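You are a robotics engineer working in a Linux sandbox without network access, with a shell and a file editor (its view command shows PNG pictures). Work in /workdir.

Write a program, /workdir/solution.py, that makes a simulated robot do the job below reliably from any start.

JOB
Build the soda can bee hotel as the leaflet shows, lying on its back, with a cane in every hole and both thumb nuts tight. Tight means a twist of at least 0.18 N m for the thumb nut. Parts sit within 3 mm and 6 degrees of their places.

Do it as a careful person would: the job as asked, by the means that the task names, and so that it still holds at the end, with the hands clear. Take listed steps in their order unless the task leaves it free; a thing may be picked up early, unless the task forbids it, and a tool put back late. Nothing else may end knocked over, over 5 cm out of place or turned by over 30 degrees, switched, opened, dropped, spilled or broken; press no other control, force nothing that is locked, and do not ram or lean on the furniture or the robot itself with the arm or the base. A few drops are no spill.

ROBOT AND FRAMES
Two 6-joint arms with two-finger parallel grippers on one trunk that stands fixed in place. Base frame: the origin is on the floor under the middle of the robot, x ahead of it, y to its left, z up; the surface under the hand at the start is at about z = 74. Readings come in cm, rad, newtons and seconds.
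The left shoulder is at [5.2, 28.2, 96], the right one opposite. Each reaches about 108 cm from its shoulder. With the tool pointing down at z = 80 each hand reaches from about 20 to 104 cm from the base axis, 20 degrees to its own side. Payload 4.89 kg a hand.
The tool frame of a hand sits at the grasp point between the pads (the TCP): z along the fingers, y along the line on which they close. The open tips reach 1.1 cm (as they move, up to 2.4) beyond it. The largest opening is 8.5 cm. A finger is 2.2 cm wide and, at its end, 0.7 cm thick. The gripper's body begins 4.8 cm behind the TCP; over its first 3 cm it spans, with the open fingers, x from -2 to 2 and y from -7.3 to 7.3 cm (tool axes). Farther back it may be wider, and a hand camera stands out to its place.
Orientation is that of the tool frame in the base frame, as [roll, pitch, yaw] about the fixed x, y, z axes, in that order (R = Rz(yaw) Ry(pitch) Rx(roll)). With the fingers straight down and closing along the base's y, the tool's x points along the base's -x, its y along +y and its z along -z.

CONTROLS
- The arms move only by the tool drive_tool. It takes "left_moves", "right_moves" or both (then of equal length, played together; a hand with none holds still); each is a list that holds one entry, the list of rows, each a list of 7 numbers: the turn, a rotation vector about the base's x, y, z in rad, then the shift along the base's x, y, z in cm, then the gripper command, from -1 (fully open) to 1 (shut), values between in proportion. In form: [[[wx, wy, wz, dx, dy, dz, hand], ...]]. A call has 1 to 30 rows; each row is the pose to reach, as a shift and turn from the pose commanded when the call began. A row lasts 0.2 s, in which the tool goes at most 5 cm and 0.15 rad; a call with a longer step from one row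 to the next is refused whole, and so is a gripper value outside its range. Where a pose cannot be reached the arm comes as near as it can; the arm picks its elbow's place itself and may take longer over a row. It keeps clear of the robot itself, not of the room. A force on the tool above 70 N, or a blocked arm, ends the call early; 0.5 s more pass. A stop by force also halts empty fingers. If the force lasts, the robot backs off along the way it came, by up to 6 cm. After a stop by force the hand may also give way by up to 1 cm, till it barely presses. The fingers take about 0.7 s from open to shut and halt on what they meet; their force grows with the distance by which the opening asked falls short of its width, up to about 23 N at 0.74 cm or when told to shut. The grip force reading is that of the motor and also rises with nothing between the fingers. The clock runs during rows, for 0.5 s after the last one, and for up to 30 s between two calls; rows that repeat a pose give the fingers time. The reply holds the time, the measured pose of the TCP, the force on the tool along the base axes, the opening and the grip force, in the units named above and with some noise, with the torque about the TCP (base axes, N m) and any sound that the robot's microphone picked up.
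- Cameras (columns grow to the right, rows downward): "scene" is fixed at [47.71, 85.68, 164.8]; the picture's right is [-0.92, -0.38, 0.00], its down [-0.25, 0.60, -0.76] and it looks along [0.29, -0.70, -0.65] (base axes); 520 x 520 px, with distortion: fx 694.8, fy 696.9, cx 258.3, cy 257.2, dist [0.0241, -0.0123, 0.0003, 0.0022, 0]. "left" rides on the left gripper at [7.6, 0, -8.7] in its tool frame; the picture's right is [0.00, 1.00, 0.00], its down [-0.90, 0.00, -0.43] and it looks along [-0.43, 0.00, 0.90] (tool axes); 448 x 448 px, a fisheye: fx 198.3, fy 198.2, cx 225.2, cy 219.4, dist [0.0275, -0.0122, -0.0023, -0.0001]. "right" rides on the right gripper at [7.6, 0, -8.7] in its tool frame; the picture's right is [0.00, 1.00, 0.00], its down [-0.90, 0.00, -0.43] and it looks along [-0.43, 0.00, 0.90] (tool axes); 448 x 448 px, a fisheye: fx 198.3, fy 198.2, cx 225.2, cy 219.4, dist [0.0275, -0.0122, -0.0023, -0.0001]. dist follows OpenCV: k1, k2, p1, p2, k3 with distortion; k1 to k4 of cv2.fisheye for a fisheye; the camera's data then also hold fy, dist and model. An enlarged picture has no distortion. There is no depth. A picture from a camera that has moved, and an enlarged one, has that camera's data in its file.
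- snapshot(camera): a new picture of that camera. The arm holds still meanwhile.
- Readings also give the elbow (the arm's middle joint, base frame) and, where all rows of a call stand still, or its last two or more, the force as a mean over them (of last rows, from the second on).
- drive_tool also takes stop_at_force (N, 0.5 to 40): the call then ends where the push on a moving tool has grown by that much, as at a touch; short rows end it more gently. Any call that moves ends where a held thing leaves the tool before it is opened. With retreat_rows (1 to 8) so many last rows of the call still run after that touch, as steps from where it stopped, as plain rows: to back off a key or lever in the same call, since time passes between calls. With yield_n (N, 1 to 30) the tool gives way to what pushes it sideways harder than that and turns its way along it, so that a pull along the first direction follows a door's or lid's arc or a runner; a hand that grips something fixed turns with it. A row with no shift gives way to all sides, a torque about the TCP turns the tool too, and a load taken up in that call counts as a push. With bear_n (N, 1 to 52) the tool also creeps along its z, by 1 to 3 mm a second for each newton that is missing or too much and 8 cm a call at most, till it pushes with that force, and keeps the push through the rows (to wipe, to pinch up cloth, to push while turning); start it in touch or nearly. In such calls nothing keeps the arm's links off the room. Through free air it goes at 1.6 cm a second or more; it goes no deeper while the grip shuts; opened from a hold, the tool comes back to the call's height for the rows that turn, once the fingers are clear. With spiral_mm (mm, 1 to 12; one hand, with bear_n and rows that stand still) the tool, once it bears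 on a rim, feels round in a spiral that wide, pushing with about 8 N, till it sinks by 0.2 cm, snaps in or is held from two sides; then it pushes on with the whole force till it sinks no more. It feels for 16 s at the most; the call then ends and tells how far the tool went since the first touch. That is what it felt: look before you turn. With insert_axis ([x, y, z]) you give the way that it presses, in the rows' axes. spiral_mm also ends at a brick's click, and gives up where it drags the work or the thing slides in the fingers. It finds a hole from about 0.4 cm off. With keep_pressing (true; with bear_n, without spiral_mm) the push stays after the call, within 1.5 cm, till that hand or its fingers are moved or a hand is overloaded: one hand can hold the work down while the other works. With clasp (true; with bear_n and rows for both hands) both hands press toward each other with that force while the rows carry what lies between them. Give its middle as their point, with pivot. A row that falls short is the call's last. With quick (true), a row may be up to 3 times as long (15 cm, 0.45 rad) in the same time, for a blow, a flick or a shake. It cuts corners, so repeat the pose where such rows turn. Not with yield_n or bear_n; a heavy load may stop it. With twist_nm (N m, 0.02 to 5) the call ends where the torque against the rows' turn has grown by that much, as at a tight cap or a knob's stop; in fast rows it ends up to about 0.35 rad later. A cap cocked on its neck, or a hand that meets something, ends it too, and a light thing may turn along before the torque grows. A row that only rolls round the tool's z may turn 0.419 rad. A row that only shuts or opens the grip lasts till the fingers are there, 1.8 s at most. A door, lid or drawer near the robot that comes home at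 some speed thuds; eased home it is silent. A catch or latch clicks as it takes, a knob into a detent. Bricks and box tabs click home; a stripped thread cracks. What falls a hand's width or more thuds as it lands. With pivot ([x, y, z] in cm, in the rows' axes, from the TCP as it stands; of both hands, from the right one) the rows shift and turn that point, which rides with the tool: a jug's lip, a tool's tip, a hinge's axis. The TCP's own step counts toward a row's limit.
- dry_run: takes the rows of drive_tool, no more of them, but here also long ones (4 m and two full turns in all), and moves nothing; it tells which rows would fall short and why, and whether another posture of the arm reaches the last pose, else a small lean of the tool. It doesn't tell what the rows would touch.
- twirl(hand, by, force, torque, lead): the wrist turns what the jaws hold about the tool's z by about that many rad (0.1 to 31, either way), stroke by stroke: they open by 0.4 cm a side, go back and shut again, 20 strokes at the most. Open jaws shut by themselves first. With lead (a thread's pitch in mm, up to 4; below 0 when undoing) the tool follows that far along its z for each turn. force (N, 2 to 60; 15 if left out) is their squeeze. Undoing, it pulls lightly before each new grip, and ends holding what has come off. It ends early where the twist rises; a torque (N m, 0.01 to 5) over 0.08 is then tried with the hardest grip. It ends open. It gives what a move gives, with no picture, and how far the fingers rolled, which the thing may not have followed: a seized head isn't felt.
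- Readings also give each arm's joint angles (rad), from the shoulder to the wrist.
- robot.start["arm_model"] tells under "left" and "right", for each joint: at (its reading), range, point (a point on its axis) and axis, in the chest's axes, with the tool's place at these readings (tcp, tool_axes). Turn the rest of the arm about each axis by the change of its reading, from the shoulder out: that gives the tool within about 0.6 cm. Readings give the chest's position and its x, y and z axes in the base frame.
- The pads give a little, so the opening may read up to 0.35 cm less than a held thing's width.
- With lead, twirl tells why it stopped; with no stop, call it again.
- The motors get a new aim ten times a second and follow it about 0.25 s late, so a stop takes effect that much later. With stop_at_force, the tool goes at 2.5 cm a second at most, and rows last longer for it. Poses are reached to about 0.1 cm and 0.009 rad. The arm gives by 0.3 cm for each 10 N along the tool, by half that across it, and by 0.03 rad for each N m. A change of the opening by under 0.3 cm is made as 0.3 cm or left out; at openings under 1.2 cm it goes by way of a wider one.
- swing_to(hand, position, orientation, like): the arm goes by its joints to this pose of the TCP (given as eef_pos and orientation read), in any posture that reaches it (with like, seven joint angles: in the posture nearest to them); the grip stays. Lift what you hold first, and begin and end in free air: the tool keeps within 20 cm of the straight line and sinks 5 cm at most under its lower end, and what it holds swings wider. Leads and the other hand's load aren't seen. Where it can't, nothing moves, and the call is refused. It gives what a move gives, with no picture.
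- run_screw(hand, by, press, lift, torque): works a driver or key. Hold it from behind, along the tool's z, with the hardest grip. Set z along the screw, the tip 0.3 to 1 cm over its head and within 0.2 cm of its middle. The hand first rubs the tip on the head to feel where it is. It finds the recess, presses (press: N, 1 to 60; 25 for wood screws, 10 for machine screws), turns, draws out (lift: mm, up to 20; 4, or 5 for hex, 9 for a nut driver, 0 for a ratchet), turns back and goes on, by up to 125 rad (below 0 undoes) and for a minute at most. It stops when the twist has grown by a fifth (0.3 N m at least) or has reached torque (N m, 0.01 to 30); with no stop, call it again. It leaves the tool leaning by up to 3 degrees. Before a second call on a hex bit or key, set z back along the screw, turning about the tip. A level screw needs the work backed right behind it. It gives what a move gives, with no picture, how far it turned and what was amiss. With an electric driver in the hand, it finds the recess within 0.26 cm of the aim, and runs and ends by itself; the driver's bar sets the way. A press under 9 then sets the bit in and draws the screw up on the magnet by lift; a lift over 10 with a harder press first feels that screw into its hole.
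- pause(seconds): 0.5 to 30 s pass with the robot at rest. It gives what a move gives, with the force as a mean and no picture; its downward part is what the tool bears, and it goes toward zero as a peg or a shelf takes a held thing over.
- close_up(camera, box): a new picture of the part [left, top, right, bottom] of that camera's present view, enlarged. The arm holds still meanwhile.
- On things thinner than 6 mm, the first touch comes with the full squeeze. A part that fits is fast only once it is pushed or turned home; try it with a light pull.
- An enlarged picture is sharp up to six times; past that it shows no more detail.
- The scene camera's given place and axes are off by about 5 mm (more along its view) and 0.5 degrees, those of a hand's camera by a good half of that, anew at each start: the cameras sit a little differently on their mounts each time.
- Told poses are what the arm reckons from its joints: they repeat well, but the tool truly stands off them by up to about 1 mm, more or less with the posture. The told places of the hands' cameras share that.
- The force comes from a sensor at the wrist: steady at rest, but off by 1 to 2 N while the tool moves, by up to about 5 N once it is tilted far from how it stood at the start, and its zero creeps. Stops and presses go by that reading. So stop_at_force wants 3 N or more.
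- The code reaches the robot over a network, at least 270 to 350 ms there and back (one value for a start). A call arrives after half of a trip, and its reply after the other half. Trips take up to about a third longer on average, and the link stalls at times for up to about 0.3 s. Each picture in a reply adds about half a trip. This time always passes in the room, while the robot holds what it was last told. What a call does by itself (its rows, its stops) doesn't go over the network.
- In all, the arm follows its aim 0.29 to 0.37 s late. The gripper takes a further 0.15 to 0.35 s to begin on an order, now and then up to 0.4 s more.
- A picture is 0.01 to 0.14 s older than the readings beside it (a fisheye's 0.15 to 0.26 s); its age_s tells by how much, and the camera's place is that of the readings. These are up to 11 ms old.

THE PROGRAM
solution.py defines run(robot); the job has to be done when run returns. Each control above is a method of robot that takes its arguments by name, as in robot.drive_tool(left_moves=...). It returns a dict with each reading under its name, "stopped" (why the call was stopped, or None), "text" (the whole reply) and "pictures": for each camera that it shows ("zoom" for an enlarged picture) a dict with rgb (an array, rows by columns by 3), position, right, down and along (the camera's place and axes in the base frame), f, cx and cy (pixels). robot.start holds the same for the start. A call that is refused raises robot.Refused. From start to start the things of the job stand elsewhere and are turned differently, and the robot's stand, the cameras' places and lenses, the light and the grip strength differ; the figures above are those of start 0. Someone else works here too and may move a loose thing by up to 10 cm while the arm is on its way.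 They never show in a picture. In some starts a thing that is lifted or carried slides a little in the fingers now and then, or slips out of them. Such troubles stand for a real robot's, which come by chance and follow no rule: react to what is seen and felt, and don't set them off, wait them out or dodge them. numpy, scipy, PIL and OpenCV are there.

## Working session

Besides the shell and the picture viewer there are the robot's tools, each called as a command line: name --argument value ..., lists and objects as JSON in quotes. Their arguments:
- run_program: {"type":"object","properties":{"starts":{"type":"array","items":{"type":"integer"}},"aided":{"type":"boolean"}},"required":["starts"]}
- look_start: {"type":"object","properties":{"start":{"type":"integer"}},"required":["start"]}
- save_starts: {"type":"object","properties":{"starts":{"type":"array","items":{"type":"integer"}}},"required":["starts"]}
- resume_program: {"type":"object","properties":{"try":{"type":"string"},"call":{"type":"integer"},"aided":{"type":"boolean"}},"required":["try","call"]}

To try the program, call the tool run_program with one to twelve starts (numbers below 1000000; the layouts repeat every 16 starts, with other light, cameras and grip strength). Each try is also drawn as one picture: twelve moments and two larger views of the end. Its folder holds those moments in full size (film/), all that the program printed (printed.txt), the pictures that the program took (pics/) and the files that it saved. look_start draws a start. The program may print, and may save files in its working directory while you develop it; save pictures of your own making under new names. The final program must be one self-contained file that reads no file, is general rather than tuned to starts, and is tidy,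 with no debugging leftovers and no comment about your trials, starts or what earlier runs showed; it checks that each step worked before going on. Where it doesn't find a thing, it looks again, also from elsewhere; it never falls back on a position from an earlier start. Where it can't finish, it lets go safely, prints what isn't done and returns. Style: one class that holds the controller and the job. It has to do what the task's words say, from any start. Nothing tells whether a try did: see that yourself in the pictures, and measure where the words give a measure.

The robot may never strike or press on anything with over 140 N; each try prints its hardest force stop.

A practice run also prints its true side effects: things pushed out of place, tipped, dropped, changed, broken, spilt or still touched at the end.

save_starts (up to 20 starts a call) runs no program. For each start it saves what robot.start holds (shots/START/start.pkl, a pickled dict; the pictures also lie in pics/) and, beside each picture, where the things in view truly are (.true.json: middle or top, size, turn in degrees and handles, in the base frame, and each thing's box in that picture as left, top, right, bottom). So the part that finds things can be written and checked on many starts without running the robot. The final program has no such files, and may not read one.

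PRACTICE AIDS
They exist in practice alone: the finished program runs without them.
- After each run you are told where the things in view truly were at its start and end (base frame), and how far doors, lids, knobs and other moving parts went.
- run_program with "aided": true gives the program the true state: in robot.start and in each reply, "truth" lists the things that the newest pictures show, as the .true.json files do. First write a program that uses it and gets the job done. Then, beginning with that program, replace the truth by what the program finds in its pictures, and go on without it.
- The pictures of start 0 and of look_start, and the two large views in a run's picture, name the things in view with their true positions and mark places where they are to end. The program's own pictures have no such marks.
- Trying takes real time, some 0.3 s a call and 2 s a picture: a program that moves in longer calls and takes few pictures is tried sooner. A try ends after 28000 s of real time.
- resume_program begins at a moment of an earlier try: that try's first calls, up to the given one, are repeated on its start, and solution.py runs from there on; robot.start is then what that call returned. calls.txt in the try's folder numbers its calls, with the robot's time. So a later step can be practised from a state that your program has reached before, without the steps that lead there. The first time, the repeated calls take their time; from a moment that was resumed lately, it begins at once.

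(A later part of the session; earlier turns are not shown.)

View /workdir/runs/019_start4/film.png

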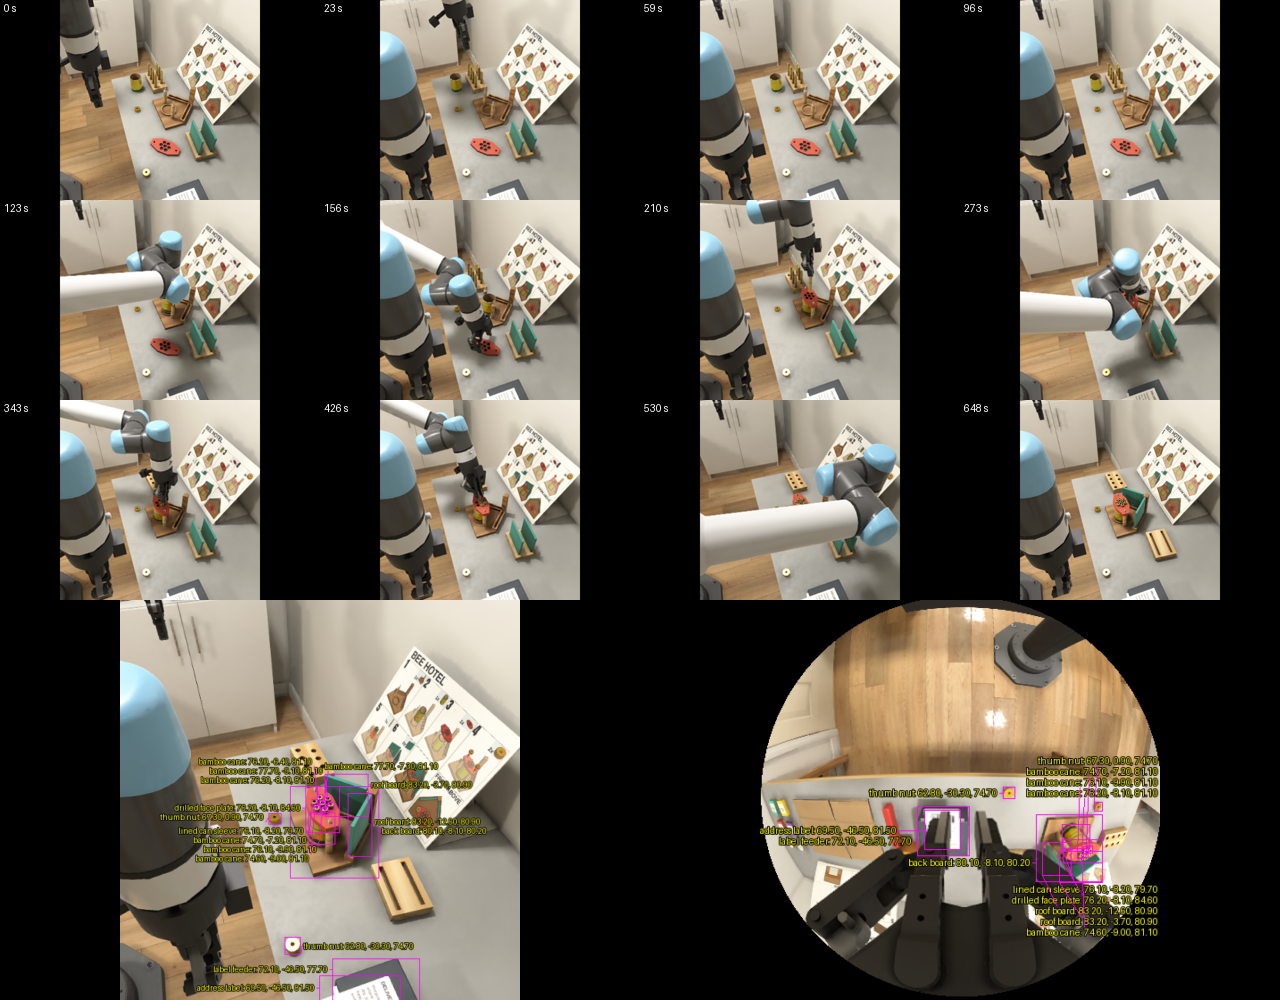

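```bash
cd /workdir && wc src/*.py dev/hook.py && cat src/1_shapes.py
```

```text
  281  1838 13442 src/1_shapes.py
  146   821  7146 src/2_arm.py
  322  2077 18843 src/3_eyes.py
  457  2695 24513 src/4_job.py
   94   403  6115 dev/hook.py
 1300  7834 70059 total
"""Builds the soda can bee hotel: can sleeve, face plate, two thumb nuts, seven canes, two roof boards.

Lengths are in cm and poses are 4 x 4 matrices. Things are found by their colours, measured by laying
the edges of their models over close-ups of the hand cameras, and set in place under a force guard.
"""
from types import SimpleNamespace

import cv2
import numpy as np
from numpy.linalg import inv, norm
from scipy.spatial import ConvexHull
from scipy.spatial.transform import Rotation

HANDS = ("right", "left")
TABLE = 74.0
TRAVEL = TABLE + 14.0                      # hand and load travel above this height
DOWN = np.diag([-1.0, 1.0, -1.0])          # the tool's axes with the fingers down
ROLL_LIMIT = 2.9                           # of the last joint, either way
SEEN = 0.55                                # share of a model's edges that a picture has to show
STUD_X, HOLE_PITCH, RIDGE_Y = 4.778, 1.711, 11.45
FLOOR_Z, CAN_FLOOR_Z, PLATE_Z, NUT_Z, RIDGE_Z = 1.5, 1.9, 10.0, 11.2, 12.3
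CANE_LENGTH, ROOF_HEIGHT, THREAD_PITCH = 10.4, 10.8, 0.1
NUT_TORQUE = 0.3
ROOF_START = (0.05, 0.08, -0.12, -0.15)     # how a roof board leans and is shifted as it meets its slot
STROKE = 12 * np.pi / 7                    # twelve of a thumb nut's fourteen flats


def rot(vector):
    return Rotation.from_rotvec(vector).as_matrix()


def rotvec(matrix):
    return Rotation.from_matrix(matrix).as_rotvec()


def frame(position=(0, 0, 0), axes=np.eye(3)):
    position, axes = np.asarray(position, float), np.asarray(axes)
    pose = np.zeros(np.broadcast_shapes(position.shape[:-1], axes.shape[:-2]) + (4, 4))
    pose[..., :3, :3], pose[..., :3, 3], pose[..., 3, 3] = axes, position, 1
    return pose


def flat(x=0.0, y=0.0, z=0.0, yaw=0.0):
    return frame((x, y, z), rot([0, 0, yaw]))


def twist(vector):
    return frame(vector[..., :3], rot(vector[..., 3:]))


def spins(count):
    return np.array([flat(yaw=2 * np.pi * k / count) for k in range(count)])


def hand_pose(position, yaw=0.0, lean=0.0):
    """A tool pose: yaw runs from the camera to the fingers, which lean away from the camera."""
    return frame(position, rot([0, 0, yaw]) @ rot([0, -lean, 0]) @ DOWN)


def carry(pose, points):
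    points = np.asarray(points, float)
    shift = pose[..., :3, 3] if points.ndim == 1 else pose[..., None, :3, 3]
    return points @ np.swapaxes(pose[..., :3, :3], -1, -2) + shift


def wrap(angle):
    return (angle + np.pi) % (2 * np.pi) - np.pi


def yaw_of(pose):
    return np.arctan2(pose[1, 0], pose[0, 0])


def ramp(value, low, high):
    return np.clip((value - low) / (high - low), 0, 1)


def segment(start, end, count):
    """Samples of a straight edge, each a point and a tangent."""
    start, end = np.asarray(start, float), np.asarray(end, float)
    share = 0.05 + 0.9 * (np.arange(count) + 0.5) / count
    return np.c_[start + share[:, None] * (end - start), np.tile((end - start) / norm(end - start), (count, 1))]


def outline(corners, z, spacing=0.7, closed=True):
    corners = np.asarray(corners, float)
    pairs = list(zip(corners, np.roll(corners, -1, 0)))[:None if closed else -1]
    return np.vstack([segment((*a, z), (*b, z), max(4, int(norm(b - a) / spacing))) for a, b in pairs])


def uprights(corners, low, high, count):
    return np.vstack([segment((*corner, low), (*corner, high), count) for corner in corners])


def circle(x, y, z, radius, count):
    angle = np.arange(count) * 2 * np.pi / count
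    cos, sin = np.cos(angle), np.sin(angle)
    return np.c_[x + radius * cos, y + radius * sin, np.full(count, z), -sin, cos, np.zeros(count)]


def flanks(rod, eye):
    """The two lines that bound an upright rod as seen from the eye."""
    x, y, radius, low, high, count = rod
    away = eye[:2] - (x, y)
    angles = np.arctan2(away[1], away[0]) + np.array([-1, 1]) * np.arccos(min(1, radius / norm(away)))
    return uprights(np.c_[x + radius * np.cos(angles), y + radius * np.sin(angles)], low, high, count)


def disc(x, y, radius, count=14):
    return circle(x, y, 0, radius, count)[:, :2]


def oblong(half_x, half_y):
    return np.array([(-half_x, -half_y), (half_x, -half_y), (half_x, half_y), (-half_x, half_y)])


def prism(corners, low, high):
    """A convex solid as sixteen planes (n, d), with n . p <= d inside."""
    corners = np.asarray(corners, float)
    side = np.roll(corners, -1, 0) - corners
    normal = np.c_[side[:, 1], -side[:, 0]] / norm(side, axis=1)[:, None]
    normal *= np.sign(((corners - corners.mean(0)) * normal).sum(1))[:, None]
    walls = np.c_[normal, np.zeros(len(normal)), (normal * corners).sum(1)]
    return np.resize(np.vstack([walls, [0, 0, 1, high], [0, 0, -1, -low]]), (16, 4))


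def carry_solids(pose, solids):
    normal = solids[..., :3] @ pose[:3, :3].T
    return np.concatenate([normal, (solids[..., 3] + normal @ pose[:3, 3])[..., None]], -1)


def outside(points, solids):
    """How far each point lies outside the nearest of the solids."""
    return np.min([(points @ solid[:, :3].T - solid[:, 3]).max(-1) for solid in solids], 0)


def hidden(points, eye, solids):
    slope = np.tensordot(eye - points, solids[..., :3], (1, 2))
    room = solids[..., 3] - 0.03 - np.tensordot(points, solids[..., :3], (1, 2))
    share = room / np.where(abs(slope) < 1e-9, 1e-9, slope)
    enter = np.where(slope <= -1e-9, share, 0).max(2).clip(0)
    leave = np.where(slope > -1e-9, share, 1).min(2).clip(None, 1)
    return (enter < leave).any(1)


def patch(corners, z, spacing, near, far=-np.inf):
    """Grid points at height z that lie between far and near outside a convex outline."""
    steps = np.arange(-16, 16.01, spacing)
    points = np.stack(np.meshgrid(steps, steps, [z]), -1).reshape(-1, 3)
    gap = outside(points, [prism(corners, -99, 99)])
    return points[(gap <= near) & (gap > far)]


def axis_points(x, y, heights):
    return np.array([(x, y, z) for z in heights], float)


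def model(edges, solids, colours, rods=(), turns=1, around=None):
    edges = np.vstack(edges)
    points = np.vstack([edges[:, :3], *colours.values()]
                       + [circle(x, y, z, radius, 6)[:, :3] for x, y, radius, low, high, _ in rods
                          for z in np.linspace(low, high, 4)])
    return SimpleNamespace(edges=edges, solids=np.array(solids), colours=colours, rods=rods, turns=turns,
                           around=around, points=points, middle=(points.min(0) + points.max(0)) / 2)


def slope_point(side, along, inward):
    """A place on the back board, measured from its apex along a roof slope and in from it."""
    return np.array([side * (along - inward), -(along + inward)]) * np.sqrt(0.5) + (0, 13.0)


PENTAGON = np.array([(-9.07, -4.98), (9.07, -4.98), (9.07, 3.92), (0, 12.99), (-9.07, 3.92)])
OCTAGON = np.array([(6.1, 1.3), (2.2, 3), (-2.2, 3), (-6.1, 1.3), (-6.1, -1.3), (-2.2, -3), (2.2, -3), (6.1, -1.3)])
HOLES = np.vstack([[0, 0], disc(0, 0, HOLE_PITCH, 6)])
HOLDER_HOLES = [(x, -1.95) for x in (-5.25, -1.75, 1.75, 5.25)] + [(x, 1.95) for x in (-3.5, 0, 3.5)]


def roof_lean(side, along, across, to_eave, outward):
    """A roof board's pose in its seat when it leans along and across its slot, and is shifted, so that the
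    outer corner at the eave is its lowest point."""
    corner = np.array([5.0 * side, 0.4, 0])
    return frame(corner + (to_eave * side, outward, 0), rot([-across, along * side, 0])) @ frame(-corner)


def board_model():
    """The back board: its origin is under the ring's middle and its y points to the ridge post."""
    ridge = disc(0, RIDGE_Y, 1.46, 4)
    edges = [outline(PENTAGON[[4, 0, 1, 2]], 1.42, closed=False), outline(PENTAGON, 0.04, 1.2),
             outline(ridge, 12.22, 0.35), uprights(ridge, 3.3, 12.2, 10),
             circle(0, 0, 2.31, 2.95, 36), circle(0, 0, 2.31, 3.6, 36)]
    solids, rods = [prism(PENTAGON, 0, 1.42), prism(ridge, 0, 12.22)], []
    for side in (-1, 1):
        rail = [slope_point(side, *at) for at in ((2.1, 0.015), (12.92, 0.015), (12.92, 2.13), (2.1, 2.13))]
        slot = [slope_point(side, *at) for at in ((2.29, 0.65), (12.33, 0.65), (12.33, 1.51), (2.29, 1.51))]
        x = side * STUD_X
        edges += [outline(rail, 2.79, closed=False), outline(slot, 2.79),
                  circle(x, 0, PLATE_Z, 0.785, 18), circle(x, 0, 12.33, 0.2, 10)]
        solids += [prism(rail, 0, 2.79), prism(disc(x, 0, 0.785), 0, PLATE_Z), prism(disc(x, 0, 0.2), 0, 12.33)]
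        rods += [(x, 0, 0.785, 3.5, 9.7, 8), (x, 0, 0.29, 10.3, 12.1, 5)]
    colours = {"warm": patch(PENTAGON, 1.5, 2.0, -0.5), "colour": axis_points(0, RIDGE_Y, (7, 9, 11))}
    return model(edges, solids, colours, rods, around=patch(PENTAGON, 0, 1.0, 1.4, 0.7))


def block_model(half_x, half_y, height, colour, turns):
    corners = oblong(half_x, half_y)
    return model([outline(corners, height), outline(corners, 0.04, 1.2)], [prism(corners, 0, height)],
                 {colour: patch(corners, height, 0.8, -0.2, -1.2)}, (), turns, patch(corners, 0, 1.0, 1.5, 0.5))


MODELS = {
    "back board": board_model(),
    "cane holder": block_model(7.0, 3.8, 3.0, "warm", 1),
    "roof rack": block_model(6.0, 4.2, 2.4, "colour", 2),
    "can sleeve": model(
        [circle(0, 0, 8.5, 2.9, 44), circle(0, 0, 8.5, 2.69, 44), circle(0, 0, 0.1, 2.85, 30)],
        [prism(disc(0, 0, 2.85), 0, 8.5)],
        {"colour": np.vstack([circle(0, 0, z, 2.3, 10)[:, :3] for z in (1, 8)]),
         "yellow": circle(0, 0, 3, 2.6, 12)[:, :3]},
        [(0, 0, 2.89, 0.6, 8.0, 16)], 24, np.vstack([circle(0, 0, z, 3.7, 16)[:, :3] for z in (0, 8)])),
    "face plate": model(
        [outline(OCTAGON, 1.2, 0.4), outline(OCTAGON, 0.04, 1.0)]
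        + [circle(x, y, 1.17, 0.7, 14) for x, y in HOLES] + [circle(x, 0, 1.17, 0.36, 10) for x in (-STUD_X, STUD_X)],
        [prism(OCTAGON, 0, 1.2)],
        {"red": patch(OCTAGON, 1.2, 0.8, -0.2, -0.9)}, (), 2, patch(OCTAGON, 0, 0.8, 1.3, 0.6)),
    "thumb nut": model(
        [circle(0, 0, 1.38, 1.36, 42), circle(0, 0, 1.4, 0.38, 20), circle(0, 0, 0.4, 1.36, 28)],
        [prism(disc(0, 0, 1.36), 0.4, 1.38)],
        {"yellow": circle(0, 0, 1.2, 0.9, 10)[:, :3]}, (), 28, circle(0, 0, 0.6, 2.2, 16)[:, :3]),
    "cane": model(
        [circle(0, 0, CANE_LENGTH, 0.39, 18), circle(0, 0, CANE_LENGTH - 0.1, 0.648, 20), circle(0, 0, 0.1, 0.64, 20)],
        [prism(disc(0, 0, 0.648), 0, CANE_LENGTH)],
        {"colour": axis_points(0, 0, (5.5, 7.5, 9.5))}, [(0, 0, 0.648, 0.2, CANE_LENGTH - 0.2, 20)], 24),
    "roof board": model(
        [outline(oblong(4.97, 0.385), z, 0.4) for z in (0.02, ROOF_HEIGHT - 0.02)]
        + [uprights(oblong(4.97, 0.385), 0, ROOF_HEIGHT, 18)],
        [prism(oblong(4.97, 0.385), 0.02, ROOF_HEIGHT - 0.02)],
        {"teal": np.vstack([axis_points(x, 0, (3.5, 7, 10)) for x in (-4.4, -1.5, 1.5, 4.4)])}, (), 2),
}


def tip_reach(gap):
    """How far the finger tips reach beyond the TCP at an opening."""
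    return np.sqrt(5.7 ** 2 - (gap / 2 - 0.6) ** 2) - 3.2


def gripper_solids(gap):
    """Fingers, links, palm and wrist in the tool's frame; the last solid is the camera."""
    half, tip = gap / 2, tip_reach(gap)
    finger = np.array([(half, tip), (half + 0.75, tip), (half + 1.45, tip - 3.8), (half, tip - 3.8)])
    links = np.array([(0.6, -7.7), (half + 0.1, tip - 4.0), (half + 1.45, tip - 3.6), (half + 3.3, tip - 4.9),
                      (max(6.9, half + 3.3), -7.5), (6.9, -14), (0.6, -14)])
    sideways = frame(axes=[[0, 0, 1], [1, 0, 0], [0, 1, 0]])
    solids = [carry_solids(sideways, prism(corners * (side, 1), -width, width))
              for side in (-1, 1) for corners, width in ((finger, 1.13), (links, 2.0))]
    return np.array(solids + [prism(oblong(2.1, 3.2), -9, -4.8), prism(disc(0, 0, 3.9), -30, -7.6),
                              prism(oblong(4.0, 2.2) + (6.8, 0), -20, -7.4)])


def handling(width, opening, tips, turns, lean, reach=0, entry=0.0, hover=0.0, hold=0.0, squeeze=1.2, play=0.025,
             short=0.2, places=((0, 0),), yaw=0.0):
    """How a part is taken and set in. tips is the height of the finger tips on it and reach how far from an arm
    its seat may be. Above that seat it is lined up to within play at hover, meets the rim at entry and is let go
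    at hold, or by short above that."""
    inset = tip_reach(width) - 0.6
    leans = np.arange(-lean if turns == 2 else 0, lean + 0.01, 0.1)
    grasps = np.array([[hand_pose((x, y, tips + 0.6 * np.cos(tilt) + 1.13 * abs(np.sin(tilt))), yaw + angle, tilt)
                        @ flat(z=-inset) for angle in np.arange(turns) * 2 * np.pi / turns]
                       for tilt in leans for x, y in places])
    return SimpleNamespace(width=width, opening=opening, closed=max(0.0, width - squeeze), inset=inset, reach=reach,
                           entry=entry, hover=max(hover, entry + 0.3), hold=hold, play=play, short=short,
                           grasps=grasps, leans=np.repeat(leans, len(places)))


HANDLING = {
    "back board": handling(2.06, 5.0, 8.2, 4, 0.6, places=[(0, RIDGE_Y)], yaw=np.pi / 4),
    "can sleeve": handling(5.8, 8.0, 6.1, 24, 0.5, reach=94, entry=0.85, squeeze=0.35),
    "face plate": handling(6.0, 8.0, 0.2, 2, 0.4, reach=91, entry=2.35),
    "thumb nut": handling(2.7, 4.6, 0.45, 24, 0.0, reach=87, entry=1.15, short=0.8),
    "cane": handling(1.3, 2.6, 8.7, 24, 0.5, reach=90, entry=9.3, hover=10.7, hold=1.95, play=0.05),
    "roof board": handling(0.8, 2.6, 8.4, 2, 0.5, reach=87, entry=1.3, play=0.04),
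}
```

```bash
cd /workdir && cat src/2_arm.py
```

```text
class BeeHotelBuilder:
    """The controller of both arms, their cameras and the job itself."""

    def __init__(self, robot):
        self.robot = robot
        self.reading = dict(robot.start)
        self.arms = {hand: self.measure_arm(hand) for hand in HANDS}
        self.grip = dict.fromkeys(HANDS, -1.0)
        self.lens, self.mount = {}, {}
        self.camera_fix = {hand: np.eye(4) for hand in HANDS}
        self.things, self.board = [], None
        self.bench, self.clutter, self.steps = None, np.zeros((0, 3)), []

    # ---------------------------------------------------------------- arms

    def measure_arm(self, hand):
        """The arm's base and the link lengths that bound its reach."""
        arm = self.robot.start["arm_model"][hand]
        point, axis = np.array(arm["point"]), np.array(arm["axis"])
        wrist = point[6] + axis[6] * ((point[5] - point[6]) @ axis[6])
        span = sum(norm(np.cross(point[b] - point[a], axis[1])) for a, b in ((1, 3), (3, 4)))
        return SimpleNamespace(base=point[0] + self.reading["chest position"], span=span,
                               offset=(wrist - point[0]) @ axis[1], link=norm(wrist - point[5]),
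                               tool=norm(wrist - arm["tcp"]))

    def posture(self, hand, pose):
        """For tool poses: the reach to spare, the arm's heading and the last joint's roll."""
        arm = self.arms[hand]
        wrist = pose[..., :3, 3] - arm.tool * pose[..., :3, 2] - arm.base
        heading = np.arctan2(wrist[..., 1], wrist[..., 0]) - np.arcsin(
            np.clip(arm.offset / norm(wrist[..., :2], axis=-1), -1, 1))
        across = np.stack([-np.sin(heading), np.cos(heading), 0 * heading], -1)
        link = np.cross(pose[..., :3, 2], across)
        link /= norm(link, axis=-1, keepdims=True)
        spare = arm.span - norm(wrist - arm.offset * across - arm.link * link, axis=-1)
        roll = np.arctan2(-(pose[..., :3, 1] * link).sum(-1), -(pose[..., :3, 0] * link).sum(-1))
        return spare, heading, roll

    def call(self, name, **arguments):
        reply = getattr(self.robot, name)(**arguments)
        self.reading.update(reply)
        return reply

    def tool(self, hand):
        return frame(self.reading[hand + "_eef_pos"],
                     Rotation.from_euler("xyz", self.reading[hand + "_orientation"]).as_matrix())

    def gap(self, hand):
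        return self.reading[hand + "_finger_gap"]

    def drive(self, hand, rows, **options):
        """Plays rows of turn and shift; tells why they were stopped, if they were."""
        rows = [[*map(float, row), self.grip[hand]] for row in rows]
        return self.call("drive_tool", **{hand + "_moves": [rows]}, **options)["stopped"]

    def set_grip(self, gap, hand):
        self.grip[hand] = float(np.clip(1 - gap / 4.25, -1, 1))

    def jaws(self, hand, gap):
        self.set_grip(gap, hand)
        self.drive(hand, [np.zeros(6)])

    def between(self, hand, start, end, pace):
        """Poses from start to end, eased at both, that keep the last joint within its range."""
        tilts, yaws = [], []
        for pose in (start, end):
            axis = np.cross([0, 0, -1], pose[:3, 2])
            tilts.append(axis * np.arctan2(norm(axis), -pose[2, 2]) / max(norm(axis), 1e-9))
            yaws.append(yaw_of(rot(-tilts[-1]) @ pose[:3, :3] @ DOWN))
        _, heading, roll = self.posture(hand, np.array([start, end]))
        expected = (heading + roll)[1] - (heading + roll)[0]
        turn, tilt, shift = expected + wrap(yaws[1] - yaws[0] - expected), tilts[1] - tilts[0], (end - start)[:3, 3]
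        needed = max(norm(shift) / pace, (abs(turn) + norm(tilt)) / 0.14)
        speeds = np.array([0.4])
        while speeds.sum() < needed:
            count = np.arange(1, len(speeds) + 2)
            speeds = np.minimum(1, 0.4 * np.minimum(count, count[::-1]))
        return [frame(start[:3, 3] + share * shift,
                      rot(tilts[0] + share * tilt) @ rot([0, 0, yaws[0] + share * turn]) @ DOWN)
                for share in np.cumsum(speeds) / speeds.sum()]

    def move(self, hand, *waypoints, pace=3.5, **options):
        """Goes through the waypoints at pace cm a row; tells why it was stopped, if it was."""
        base, poses = self.tool(hand), []
        for start, end in zip((base,) + waypoints, waypoints):
            poses += self.between(hand, start, end, pace)
        poses.append(poses[-1])
        while poses:
            rows, last = [], base
            while poses and len(rows) < 30 and norm(rotvec(last[:3, :3] @ base[:3, :3].T)) < 2.9:
                last = poses.pop(0)
                rows.append(np.r_[rotvec(last[:3, :3] @ base[:3, :3].T), (last - base)[:3, 3]])
            stopped = self.drive(hand, rows, **options)
            if stopped:
                return stopped
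            base = last
        return None

    def wrist(self, hand):
        """How far the last joint has turned from its middle, clockwise as seen from behind the hand."""
        return -self.posture(hand, self.tool(hand))[2]

    def roll(self, hand, angle, rate=0.4, rise=0.0, **options):
        """Turns the hand about its own axis, anticlockwise as seen from behind it."""
        count = int(np.clip(np.ceil(abs(angle) / rate), 1, 28))
        axis = -self.tool(hand)[:3, 2]
        shares = np.minimum(1, np.arange(0 if rise else 1, count + 2) / count)
        return self.drive(hand, [np.r_[axis * angle * share, 0, 0, rise] for share in shares], **options)

    def load(self, hand):
        return next((thing for thing in self.things if thing.parent == hand), None)

    def aloft(self, hand, pose):
        """The pose raised to travelling height, and leant as far as the reach asks."""
        points = [(x, y, 2.4) for x in (-1.1, 1.1) for y in (-5, 5)] + [(10.8, 0, -7.4)]
        load = self.load(hand)
        if load:
            points = np.vstack([points, carry(load.local, MODELS[load.kind].points)])
        across = np.cross(pose[:3, 3] - self.arms[hand].base, [0, 0, 1])
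        for lean in np.arange(0, 0.8, 0.05):
            raised = frame(pose[:3, 3], rot(across / norm(across) * lean) @ pose[:3, :3])
            raised[2, 3] += max(0, TRAVEL - carry(raised, points)[:, 2].min())
            if self.posture(hand, raised)[0] > 1.0:
                break
        return raised

    def travel(self, hand, goal, rise=0.0):
        """Goes up, across and down to the goal, with the other hand out of the way."""
        self.park(HANDS[hand == HANDS[0]])
        return self.fly(hand, goal, rise)

    def fly(self, hand, goal, rise=0.0):
        free = flat(z=rise) @ self.tool(hand)
        route, last = [], self.tool(hand)
        for pose in (free, self.aloft(hand, free), self.aloft(hand, goal)):
            if not np.allclose(pose, last, atol=0.02) and not np.allclose(pose, goal, atol=0.02):
                route.append(pose)
                last = pose
        return self.move(hand, *route, goal)

    def park(self, hand):
        home = hand_pose(self.arms[hand].base + (46, 0, 10))
        if norm((self.tool(hand) - home)[:3, 3]) > 1:
            self.fly(hand, home)
```

```bash
cd /workdir && cat src/3_eyes.py
```

```text
    # ---------------------------------------------------------------- things

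    def add(self, kind, local, parent=None):
        """A thing whose pose is given in its parent's frame: another thing's, a hand's or the base's."""
        thing = SimpleNamespace(kind=kind, local=local, parent=parent, number=len(self.things))
        self.things.append(thing)
        return thing

    def pose(self, thing, tools=None):
        if thing.parent is None:
            return thing.local
        if thing.parent in HANDS:
            return (tools or {}).get(thing.parent, self.tool(thing.parent)) @ thing.local
        return self.pose(thing.parent, tools) @ thing.local

    def children(self, thing):
        return [other for other in self.things if other.parent is thing]

    def family(self, thing):
        """The thing and what it holds, each with its pose in the thing's frame."""
        return [(thing, np.eye(4))] + [(child, child.local) for child in self.children(thing)]

    def points(self, things):
        return np.vstack([np.zeros((0, 3))] + [carry(self.pose(thing), MODELS[thing.kind].points) for thing in things])

    def forget(self, thing):
        self.things = [other for other in self.things if other is not thing and other.parent is not thing]

    # ---------------------------------------------------------------- pictures

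    @staticmethod
    def told_camera(picture):
        axes = np.array([picture["right"], picture["down"], picture["along"]]).T
        return frame(picture["position"], Rotation.from_matrix(axes).as_matrix())

    def learn_cameras(self):
        self.call("pause", seconds=0.5)
        for hand in HANDS:
            self.lens[hand] = self.robot.snapshot(camera=hand)["pictures"][hand]
            self.mount[hand] = inv(self.tool(hand)) @ self.told_camera(self.lens[hand])

    def camera(self, picture):
        return picture.told @ self.camera_fix[picture.hand]

    def shoot(self, hand, points, border=1.0):
        """A close-up from the hand's camera that holds the points with a border around them."""
        seen = carry(inv(self.tool(hand) @ self.mount[hand] @ self.camera_fix[hand]), points)
        depth = seen[:, 2:].clip(3)
        low = ((seen[:, :2] - border) / depth).min(0).clip(-1.1, 0.9)
        high = ((seen[:, :2] + border) / depth).max(0).clip(-0.9, 1.1)
        half = max((high - low).max() / 2, 0.17)
        lens = self.lens[hand]
        matrix = np.array([[lens["f"], 0, lens["cx"]], [0, lens["fy"], lens["cy"]], [0, 0, 1]])
        corners = cv2.fisheye.distortPoints(((low + high) / 2 + oblong(half, half))[None], matrix,
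                                            np.array(lens["dist"], float))[0]
        box = np.clip(np.round(np.sort(corners, 0)[1:3].ravel()), 0, len(lens["rgb"]) - 1)
        zoom = self.robot.close_up(camera=hand, box=[int(value) for value in box])["pictures"]["zoom"]
        told = self.told_camera(zoom)
        return SimpleNamespace(hand=hand, told=told, tool=told @ inv(self.mount[hand]), gap=self.gap(hand),
                               f=zoom["f"], centre=np.array([zoom["cx"], zoom["cy"]]), colours=None, ridges=None,
                               image=cv2.GaussianBlur(zoom["rgb"].astype(np.float32), (0, 0), 0.9))

    @staticmethod
    def pixels(picture, seen):
        return seen[..., :2] / seen[..., 2:].clip(0.5) * picture.f + picture.centre

    @staticmethod
    def sample(image, pixels):
        pixels = pixels.astype(np.float32)
        return cv2.remap(image, pixels[..., 0], pixels[..., 1], cv2.INTER_LINEAR)

    @staticmethod
    def colour_maps(picture):
        """How much each pixel is of each colour, judged against the grey of the table."""
        if picture.colours is None:
            red, green, blue = np.moveaxis(picture.image + 8, -1, 0)
            redder, bluer = np.log(red / green), np.log(blue / green)
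            table = (abs(redder - 0.03) < 0.12) & (abs(bluer + 0.05) < 0.14) & (green > 90)
            if not table.any():
                table = green > 0
            redder, bluer = redder - np.median(redder[table]), bluer - np.median(bluer[table])
            light = green / np.median(green[table])
            colour = ramp(np.hypot(redder, bluer), 0.12, 0.22)
            is_red = ramp(redder, 0.36, 0.48)
            picture.colours = {
                "colour": colour, "grey": 1 - colour, "red": is_red, "teal": ramp(-redder, 0.18, 0.32),
                "warm": ramp(-bluer, 0.12, 0.22) * (1 - is_red),
                "yellow": ramp(-bluer - 1.4 * abs(redder), 0.1, 0.25),
                "dark": ramp(-light, -0.6, -0.45) * ramp(bluer, -0.2, -0.1) * ramp(redder, -0.4, -0.3)}
        return picture.colours

    @staticmethod
    def ridge_maps(picture):
        """Edge strength across eight directions, saturating a little above the picture's grain."""
        if picture.ridges is None:
            down, right = np.gradient(picture.image, axis=(0, 1))
            picture.grain = 2.5 * np.median(np.sqrt((down ** 2 + right ** 2).sum(2) / 2)) + 1.0
            angles = np.arange(8, dtype=np.float32) * np.float32(np.pi / 8)
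            strength = np.array([norm(np.cos(a) * right + np.sin(a) * down, axis=2) for a in angles]) ** 2
            strength /= strength + np.float32(2 * picture.grain) ** 2
            picture.ridges = strength - 0.5 * np.roll(strength, 4, 0)
        return picture.ridges

    # ---------------------------------------------------------------- measuring

    def visible_edges(self, thing, picture, whole):
        """The edge samples of a thing, in its own frame, that the picture can show."""
        tools = {picture.hand: picture.tool}
        pose, camera = self.pose(thing, tools), self.camera(picture)
        edges = []
        for member, local in self.family(thing)[:None if whole else 1]:
            shape, eye = MODELS[member.kind], (inv(pose @ local) @ camera)[:3, 3]
            samples = np.vstack([shape.edges] + [flanks(rod, eye) for rod in shape.rods])
            edges.append(np.c_[carry(local, samples[:, :3]), samples[:, 3:] @ local[:3, :3].T])
        edges = np.vstack(edges)
        points = carry(pose, edges[:, :3])
        pixels = self.pixels(picture, carry(inv(camera), points))
        inside = ((pixels > 4) & (pixels < np.array(picture.image.shape[1::-1]) - 5)).all(1)
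        solids = [carry_solids(self.pose(other, tools), MODELS[other.kind].solids) for other in self.things]
        solids.append(carry_solids(picture.tool, gripper_solids(picture.gap)[:-1]))
        return edges[inside][~hidden(points[inside], camera[:3, 3], np.vstack(solids))]

    def linearise(self, picture, pivot, edges):
        """For edges given in the pivot's frame: their pixels and normals, and how far a twist of the
        pivot or of the camera moves them along those normals."""
        view = inv(self.camera(picture)) @ pivot
        seen = carry(view, edges[:, :3])
        pixels = self.pixels(picture, seen)
        tangent = self.pixels(picture, carry(view, edges[:, :3] + 0.01 * edges[:, 3:])) - pixels
        normal = np.c_[-tangent[:, 1], tangent[:, 0]] / norm(tangent, axis=1).clip(1e-9)[:, None]
        pull = np.c_[normal, -(normal * seen[:, :2]).sum(1) / seen[:, 2]] * picture.f / seen[:, 2:]
        local = pull @ view[:3, :3]
        return pixels, normal, np.c_[local, np.cross(edges[:, :3], local), -pull, -np.cross(seen, pull)]

    def nearest_edges(self, picture, pixels, normal, window):
        """How far along each normal the picture has an edge, and how far that can be trusted."""
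        self.ridge_maps(picture)
        steps = np.arange(-window - 1, window + 1.01, 0.5)
        line = pixels[:, None] + steps[:, None] * normal[:, None]
        beside = 1.5 * np.c_[-normal[:, 1], normal[:, 0]][:, None]
        profile = sum(self.sample(picture.image, line + k * beside) for k in (-1, 0, 1)) / 3
        slope = norm(profile[:, 2:] - profile[:, :-2], axis=2)
        before, middle, after, steps = slope[:, :-2], slope[:, 1:-1], slope[:, 2:], steps[2:-2]
        merit = ((middle > before) & (middle >= after)) * np.sqrt(middle) * np.exp(-(steps / window) ** 2)
        best = np.arange(len(merit)), merit.argmax(1)
        bend = np.minimum(before[best] - 2 * middle[best] + after[best], -1e-6)
        offset = steps[best[1]] + np.clip(0.25 * (before[best] - after[best]) / bend, -0.25, 0.25)
        return offset, (merit[best] > 0) * ramp(middle[best] / picture.grain, 0.7, 2.5)

    def fit(self, thing, pictures, spread, whole=True, camera_spread=np.zeros(6)):
        """Moves a thing until its edges lie on those in the pictures; gives the share that do.

        spread tells how far off it may be, as a twist about its middle in the base's axes, or about
        the pads in the tool's axes for a held thing. With camera_spread the camera's mounting is
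        corrected as well, beginning with what each picture says by itself.
        """
        hand = pictures[0].hand
        start = self.pose(thing, {hand: pictures[0].tool})
        parent, fix = start @ inv(thing.local), self.camera_fix[hand]
        pivot = frame(carry(start, MODELS[thing.kind].middle))
        if thing.parent in HANDS:
            pivot = parent @ flat(z=HANDLING[thing.kind].inset)
        inner, spread, change = inv(pivot) @ start, np.r_[spread, camera_spread] + 1e-6, np.zeros(12)

        def place():
            thing.local = inv(parent) @ pivot @ twist(change[:6]) @ inner
            self.camera_fix[hand] = fix @ twist(change[6:])
            return pivot @ twist(change[:6])

        def look():
            found = [(picture, self.visible_edges(thing, picture, whole)) for picture in pictures]
            return [(picture, np.c_[carry(inner, edges[:, :3]), edges[:, 3:] @ inner[:3, :3].T])
                    for picture, edges in found if len(edges) >= 12]

        windows = (40, 7, 5, 4, 3, 2, 2) if np.any(camera_spread) else (4, 3, 2, 2)
        views = look()
        if views and not np.any(camera_spread):
            change[:6] = self.sweep(views, pivot, 2.5 * spread[:6])
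        for window in windows:
            now = place()
            views = look() if window in (7, 4, 3) else views
            if not views:
                return 0.0
            rows, offsets, trust = [], [], []
            for picture, edges in views:
                pixels, normal, jacobian = self.linearise(picture, now, edges)
                coarse = max(1.0, np.median(norm(jacobian[:, 6:8], axis=1)) / 45)
                offset, weight = self.nearest_edges(picture, pixels, normal, window * coarse)
                if window == 40:
                    offset = jacobian[:, :6] @ self.sweep([(picture, edges)], now, 2.5 * spread[:6] + spread[6:])
                rows, offsets, trust = rows + [jacobian / coarse], offsets + [offset / coarse], trust + [weight]
            weights = np.concatenate([weight * min(2, 150 / len(weight)) for weight in trust])
            jacobian, offset, step = np.vstack(rows), np.concatenate(offsets), np.zeros(12)
            for _ in range(4):
                weight = weights / (1 + ((offset - jacobian @ step) / (window / 4)) ** 2)
                step = np.linalg.solve(jacobian.T @ (jacobian * weight[:, None]) + np.diag(spread ** -2),
                                       jacobian.T @ (weight * offset) - change / spread ** 2)
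            change += step
        place()
        return float(np.mean((abs(offset - jacobian @ step) < 1.3) * np.minimum(1, 2 * np.concatenate(trust))))

    def sweep(self, views, pivot, reach):
        """The twist within reach that lays the most edges on the pictures', from ever finer grids."""
        views = [(picture, edges[::1 + len(edges) * len(views) // 500]) for picture, edges in views]
        lines = [self.linearise(picture, pivot, edges) for picture, edges in views]
        jacobian = np.vstack([line[2][:, :6] for line in lines])
        _, gains, axes = np.linalg.svd(jacobian * reach / np.sqrt(len(jacobian)), full_matrices=False)
        best, spans = np.zeros(6), gains
        for _ in range(6):
            if spans.max() < 1.5:
                break
            step = next(step for step in np.geomspace(0.8, 2 * spans.max(), 50)
                        if np.prod(2 * np.round(spans / step) + 1) <= 2500)
            counts = np.round(spans / step)
            grid = np.stack(np.meshgrid(*[np.arange(-n, n + 1) * step for n in counts]), -1).reshape(-1, 6)
            twists = best + (grid / gains.clip(1e-9)) @ axes * reach
            score = 0
            for (picture, edges), (_, normal, _) in zip(views, lines):
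                maps = np.array([cv2.GaussianBlur(one, (0, 0), 0.7 * step) for one in self.ridge_maps(picture)])
                seen = carry(inv(self.camera(picture)) @ pivot @ twist(twists), edges[:, :3])
                at = np.round(self.pixels(picture, seen)).astype(int).clip(0, np.array(maps.shape[:0:-1]) - 1)
                direction = np.round(np.arctan2(normal[:, 1], normal[:, 0]) * 8 / np.pi).astype(int) % 8
                score = score + maps[direction, at[..., 1], at[..., 0]].sum(1)
            best = twists[np.argmax(score * (1 - 0.04 * ((twists / reach) ** 2).sum(1)))]
            spans = np.minimum(spans, 1.2 * step)
        return best

    def refit(self, thing, pictures, spread, whole=True, needed=SEEN):
        """Fits a thing, and leaves it where it was unless the pictures show it."""
        before = thing.local
        if self.fit(thing, pictures, spread, whole) >= needed:
            return True
        thing.local = before
        return False

    # ---------------------------------------------------------------- searching

    CELL, CORNER, CELLS = 0.4, np.array([44.0, -58.0]), (180, 260)

    def cell_places(self, z=0.0):
        x, y = np.meshgrid(*[np.arange(count) * self.CELL for count in self.CELLS], indexing="ij")
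        return np.stack([x + self.CORNER[0], y + self.CORNER[1], np.full(x.shape, TABLE + z)], -1)

    def plan_views(self, pictures, colour, z):
        """Each picture's map of a colour laid on the plane z above the table, and where it sees that plane."""
        maps, valid = [], []
        for picture in pictures:
            if not hasattr(picture, "clear"):
                rows, columns = np.mgrid[:picture.image.shape[0]:4, :picture.image.shape[1]:4] + 1.5
                rays = np.c_[(np.c_[columns.ravel(), rows.ravel()] - picture.centre) / picture.f, np.ones(rows.size)]
                camera = inv(picture.tool) @ self.camera(picture)
                covered = hidden(carry(camera, 30 * rays), camera[:3, 3], gripper_solids(picture.gap)[:-1])
                picture.clear = cv2.resize(cv2.erode(np.float32(~covered).reshape(rows.shape), np.ones((3, 3))),
                                           picture.image.shape[1::-1])
            pixels = self.pixels(picture, carry(inv(self.camera(picture)), self.cell_places(z)))
            maps.append(self.sample(self.colour_maps(picture)[colour], pixels))
            valid.append(self.sample(picture.clear, pixels) > 0.99)
        return np.array(maps), np.array(valid)

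    def candidates(self, thing, pictures, rest, count):
        """The likeliest poses of a thing that rests on the table, judged by its colours."""
        groups = {}
        for member, local in self.family(thing):
            for colour, points in MODELS[member.kind].colours.items():
                groups.setdefault((member.kind, colour), []).append(carry(rest @ local, points))
        groups[None, "grey"] = [MODELS[thing.kind].around]
        layers, pad = {}, 40
        turns = MODELS[thing.kind].turns
        yaws = np.arange(0, 2 * np.pi / turns, np.pi / 36) if turns <= 2 else np.zeros(1)
        scores = np.ones((len(yaws),) + self.CELLS, np.float32)
        for (_, colour), points in groups.items():
            points = np.vstack(points)
            levels = np.round(points[:, 2] * 2) / 2
            for level in set(levels) - {level for name, level in layers if name == colour}:
                maps, valid = self.plan_views(pictures, colour, level)
                layers[colour, level] = np.pad(np.float32(((maps * valid).sum(0) + 0.03) / (valid.sum(0) + 0.1)), pad)
            for score, yaw in zip(scores, yaws):
                cells = np.round(carry(flat(yaw=yaw), points)[:, :2] / self.CELL).astype(int) + pad
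                score *= sum(layers[colour, level][i:i + self.CELLS[0], j:j + self.CELLS[1]]
                             for (i, j), level in zip(cells, levels)) / len(points)
        places, found = self.cell_places(), []
        scores[:, self.taken(places, thing)] = 0
        for _ in range(count):
            k, i, j = np.unravel_index(scores.argmax(), scores.shape)
            found.append((scores[k, i, j] ** (1 / len(groups)), flat(*places[i, j], yaws[k]) @ rest))
            near = norm(places - places[i, j], axis=-1) < 2.5
            scores[(abs(wrap(yaws - yaws[k])) < 0.5)[:, None, None] & near] = 0
        return found

    def taken(self, places, thing):
        """Which places on the table lie under something other than this thing."""
        feet = [carry_solids(other.local, MODELS[other.kind].solids[0]) for other in self.things
                if other is not thing and other.parent is None]
        return outside(places * (1, 1, 0) + (0, 0, TABLE + 0.7), feet + [prism(oblong(1, 1), 0, 1)]) < 0

    def search(self, thing, pictures, rest=np.eye(4)):
        """Looks for a thing all over the table; tells whether it was found."""
        best, before, shape = (0.0, thing.local), thing.local, MODELS[thing.kind]
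        for likeness, thing.local in self.candidates(thing, pictures, rest, 6):
            if likeness > 0.4:
                for slack in (0.7, 0.3):
                    share = self.fit(thing, pictures, (slack, slack, 0.03, 0, 0, 0.08 * slack * (shape.turns <= 2)))
                if share > 0.45 and share * likeness > best[0] and not self.taken(carry(thing.local, shape.middle), thing):
                    best = share * likeness, thing.local
        thing.local = best[1]
        return best[1] is not before

    def survey(self, again=0):
        """Pictures of the whole table from four places, which differ with each new attempt."""
        pictures = []
        for hand, side in zip(HANDS, (-1, 1)):
            if self.load(hand):
                continue
            self.set_grip(8.5, hand)
            for x, y in ((66, 25), (73, 4)):
                place = np.array([x + 4 * np.sin(2.0 * again), side * (y + 4 * np.sin(1.3 * again)), TABLE + 34])
                self.travel(hand, hand_pose(place, 0.0, 0.15))
                for shift in (-13, 13):
                    middle = np.array([79, place[1] + shift, TABLE])
                    pictures.append(self.shoot(hand, middle + np.c_[oblong(25, 15), np.full(4, 3)], 0))
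        return pictures
```

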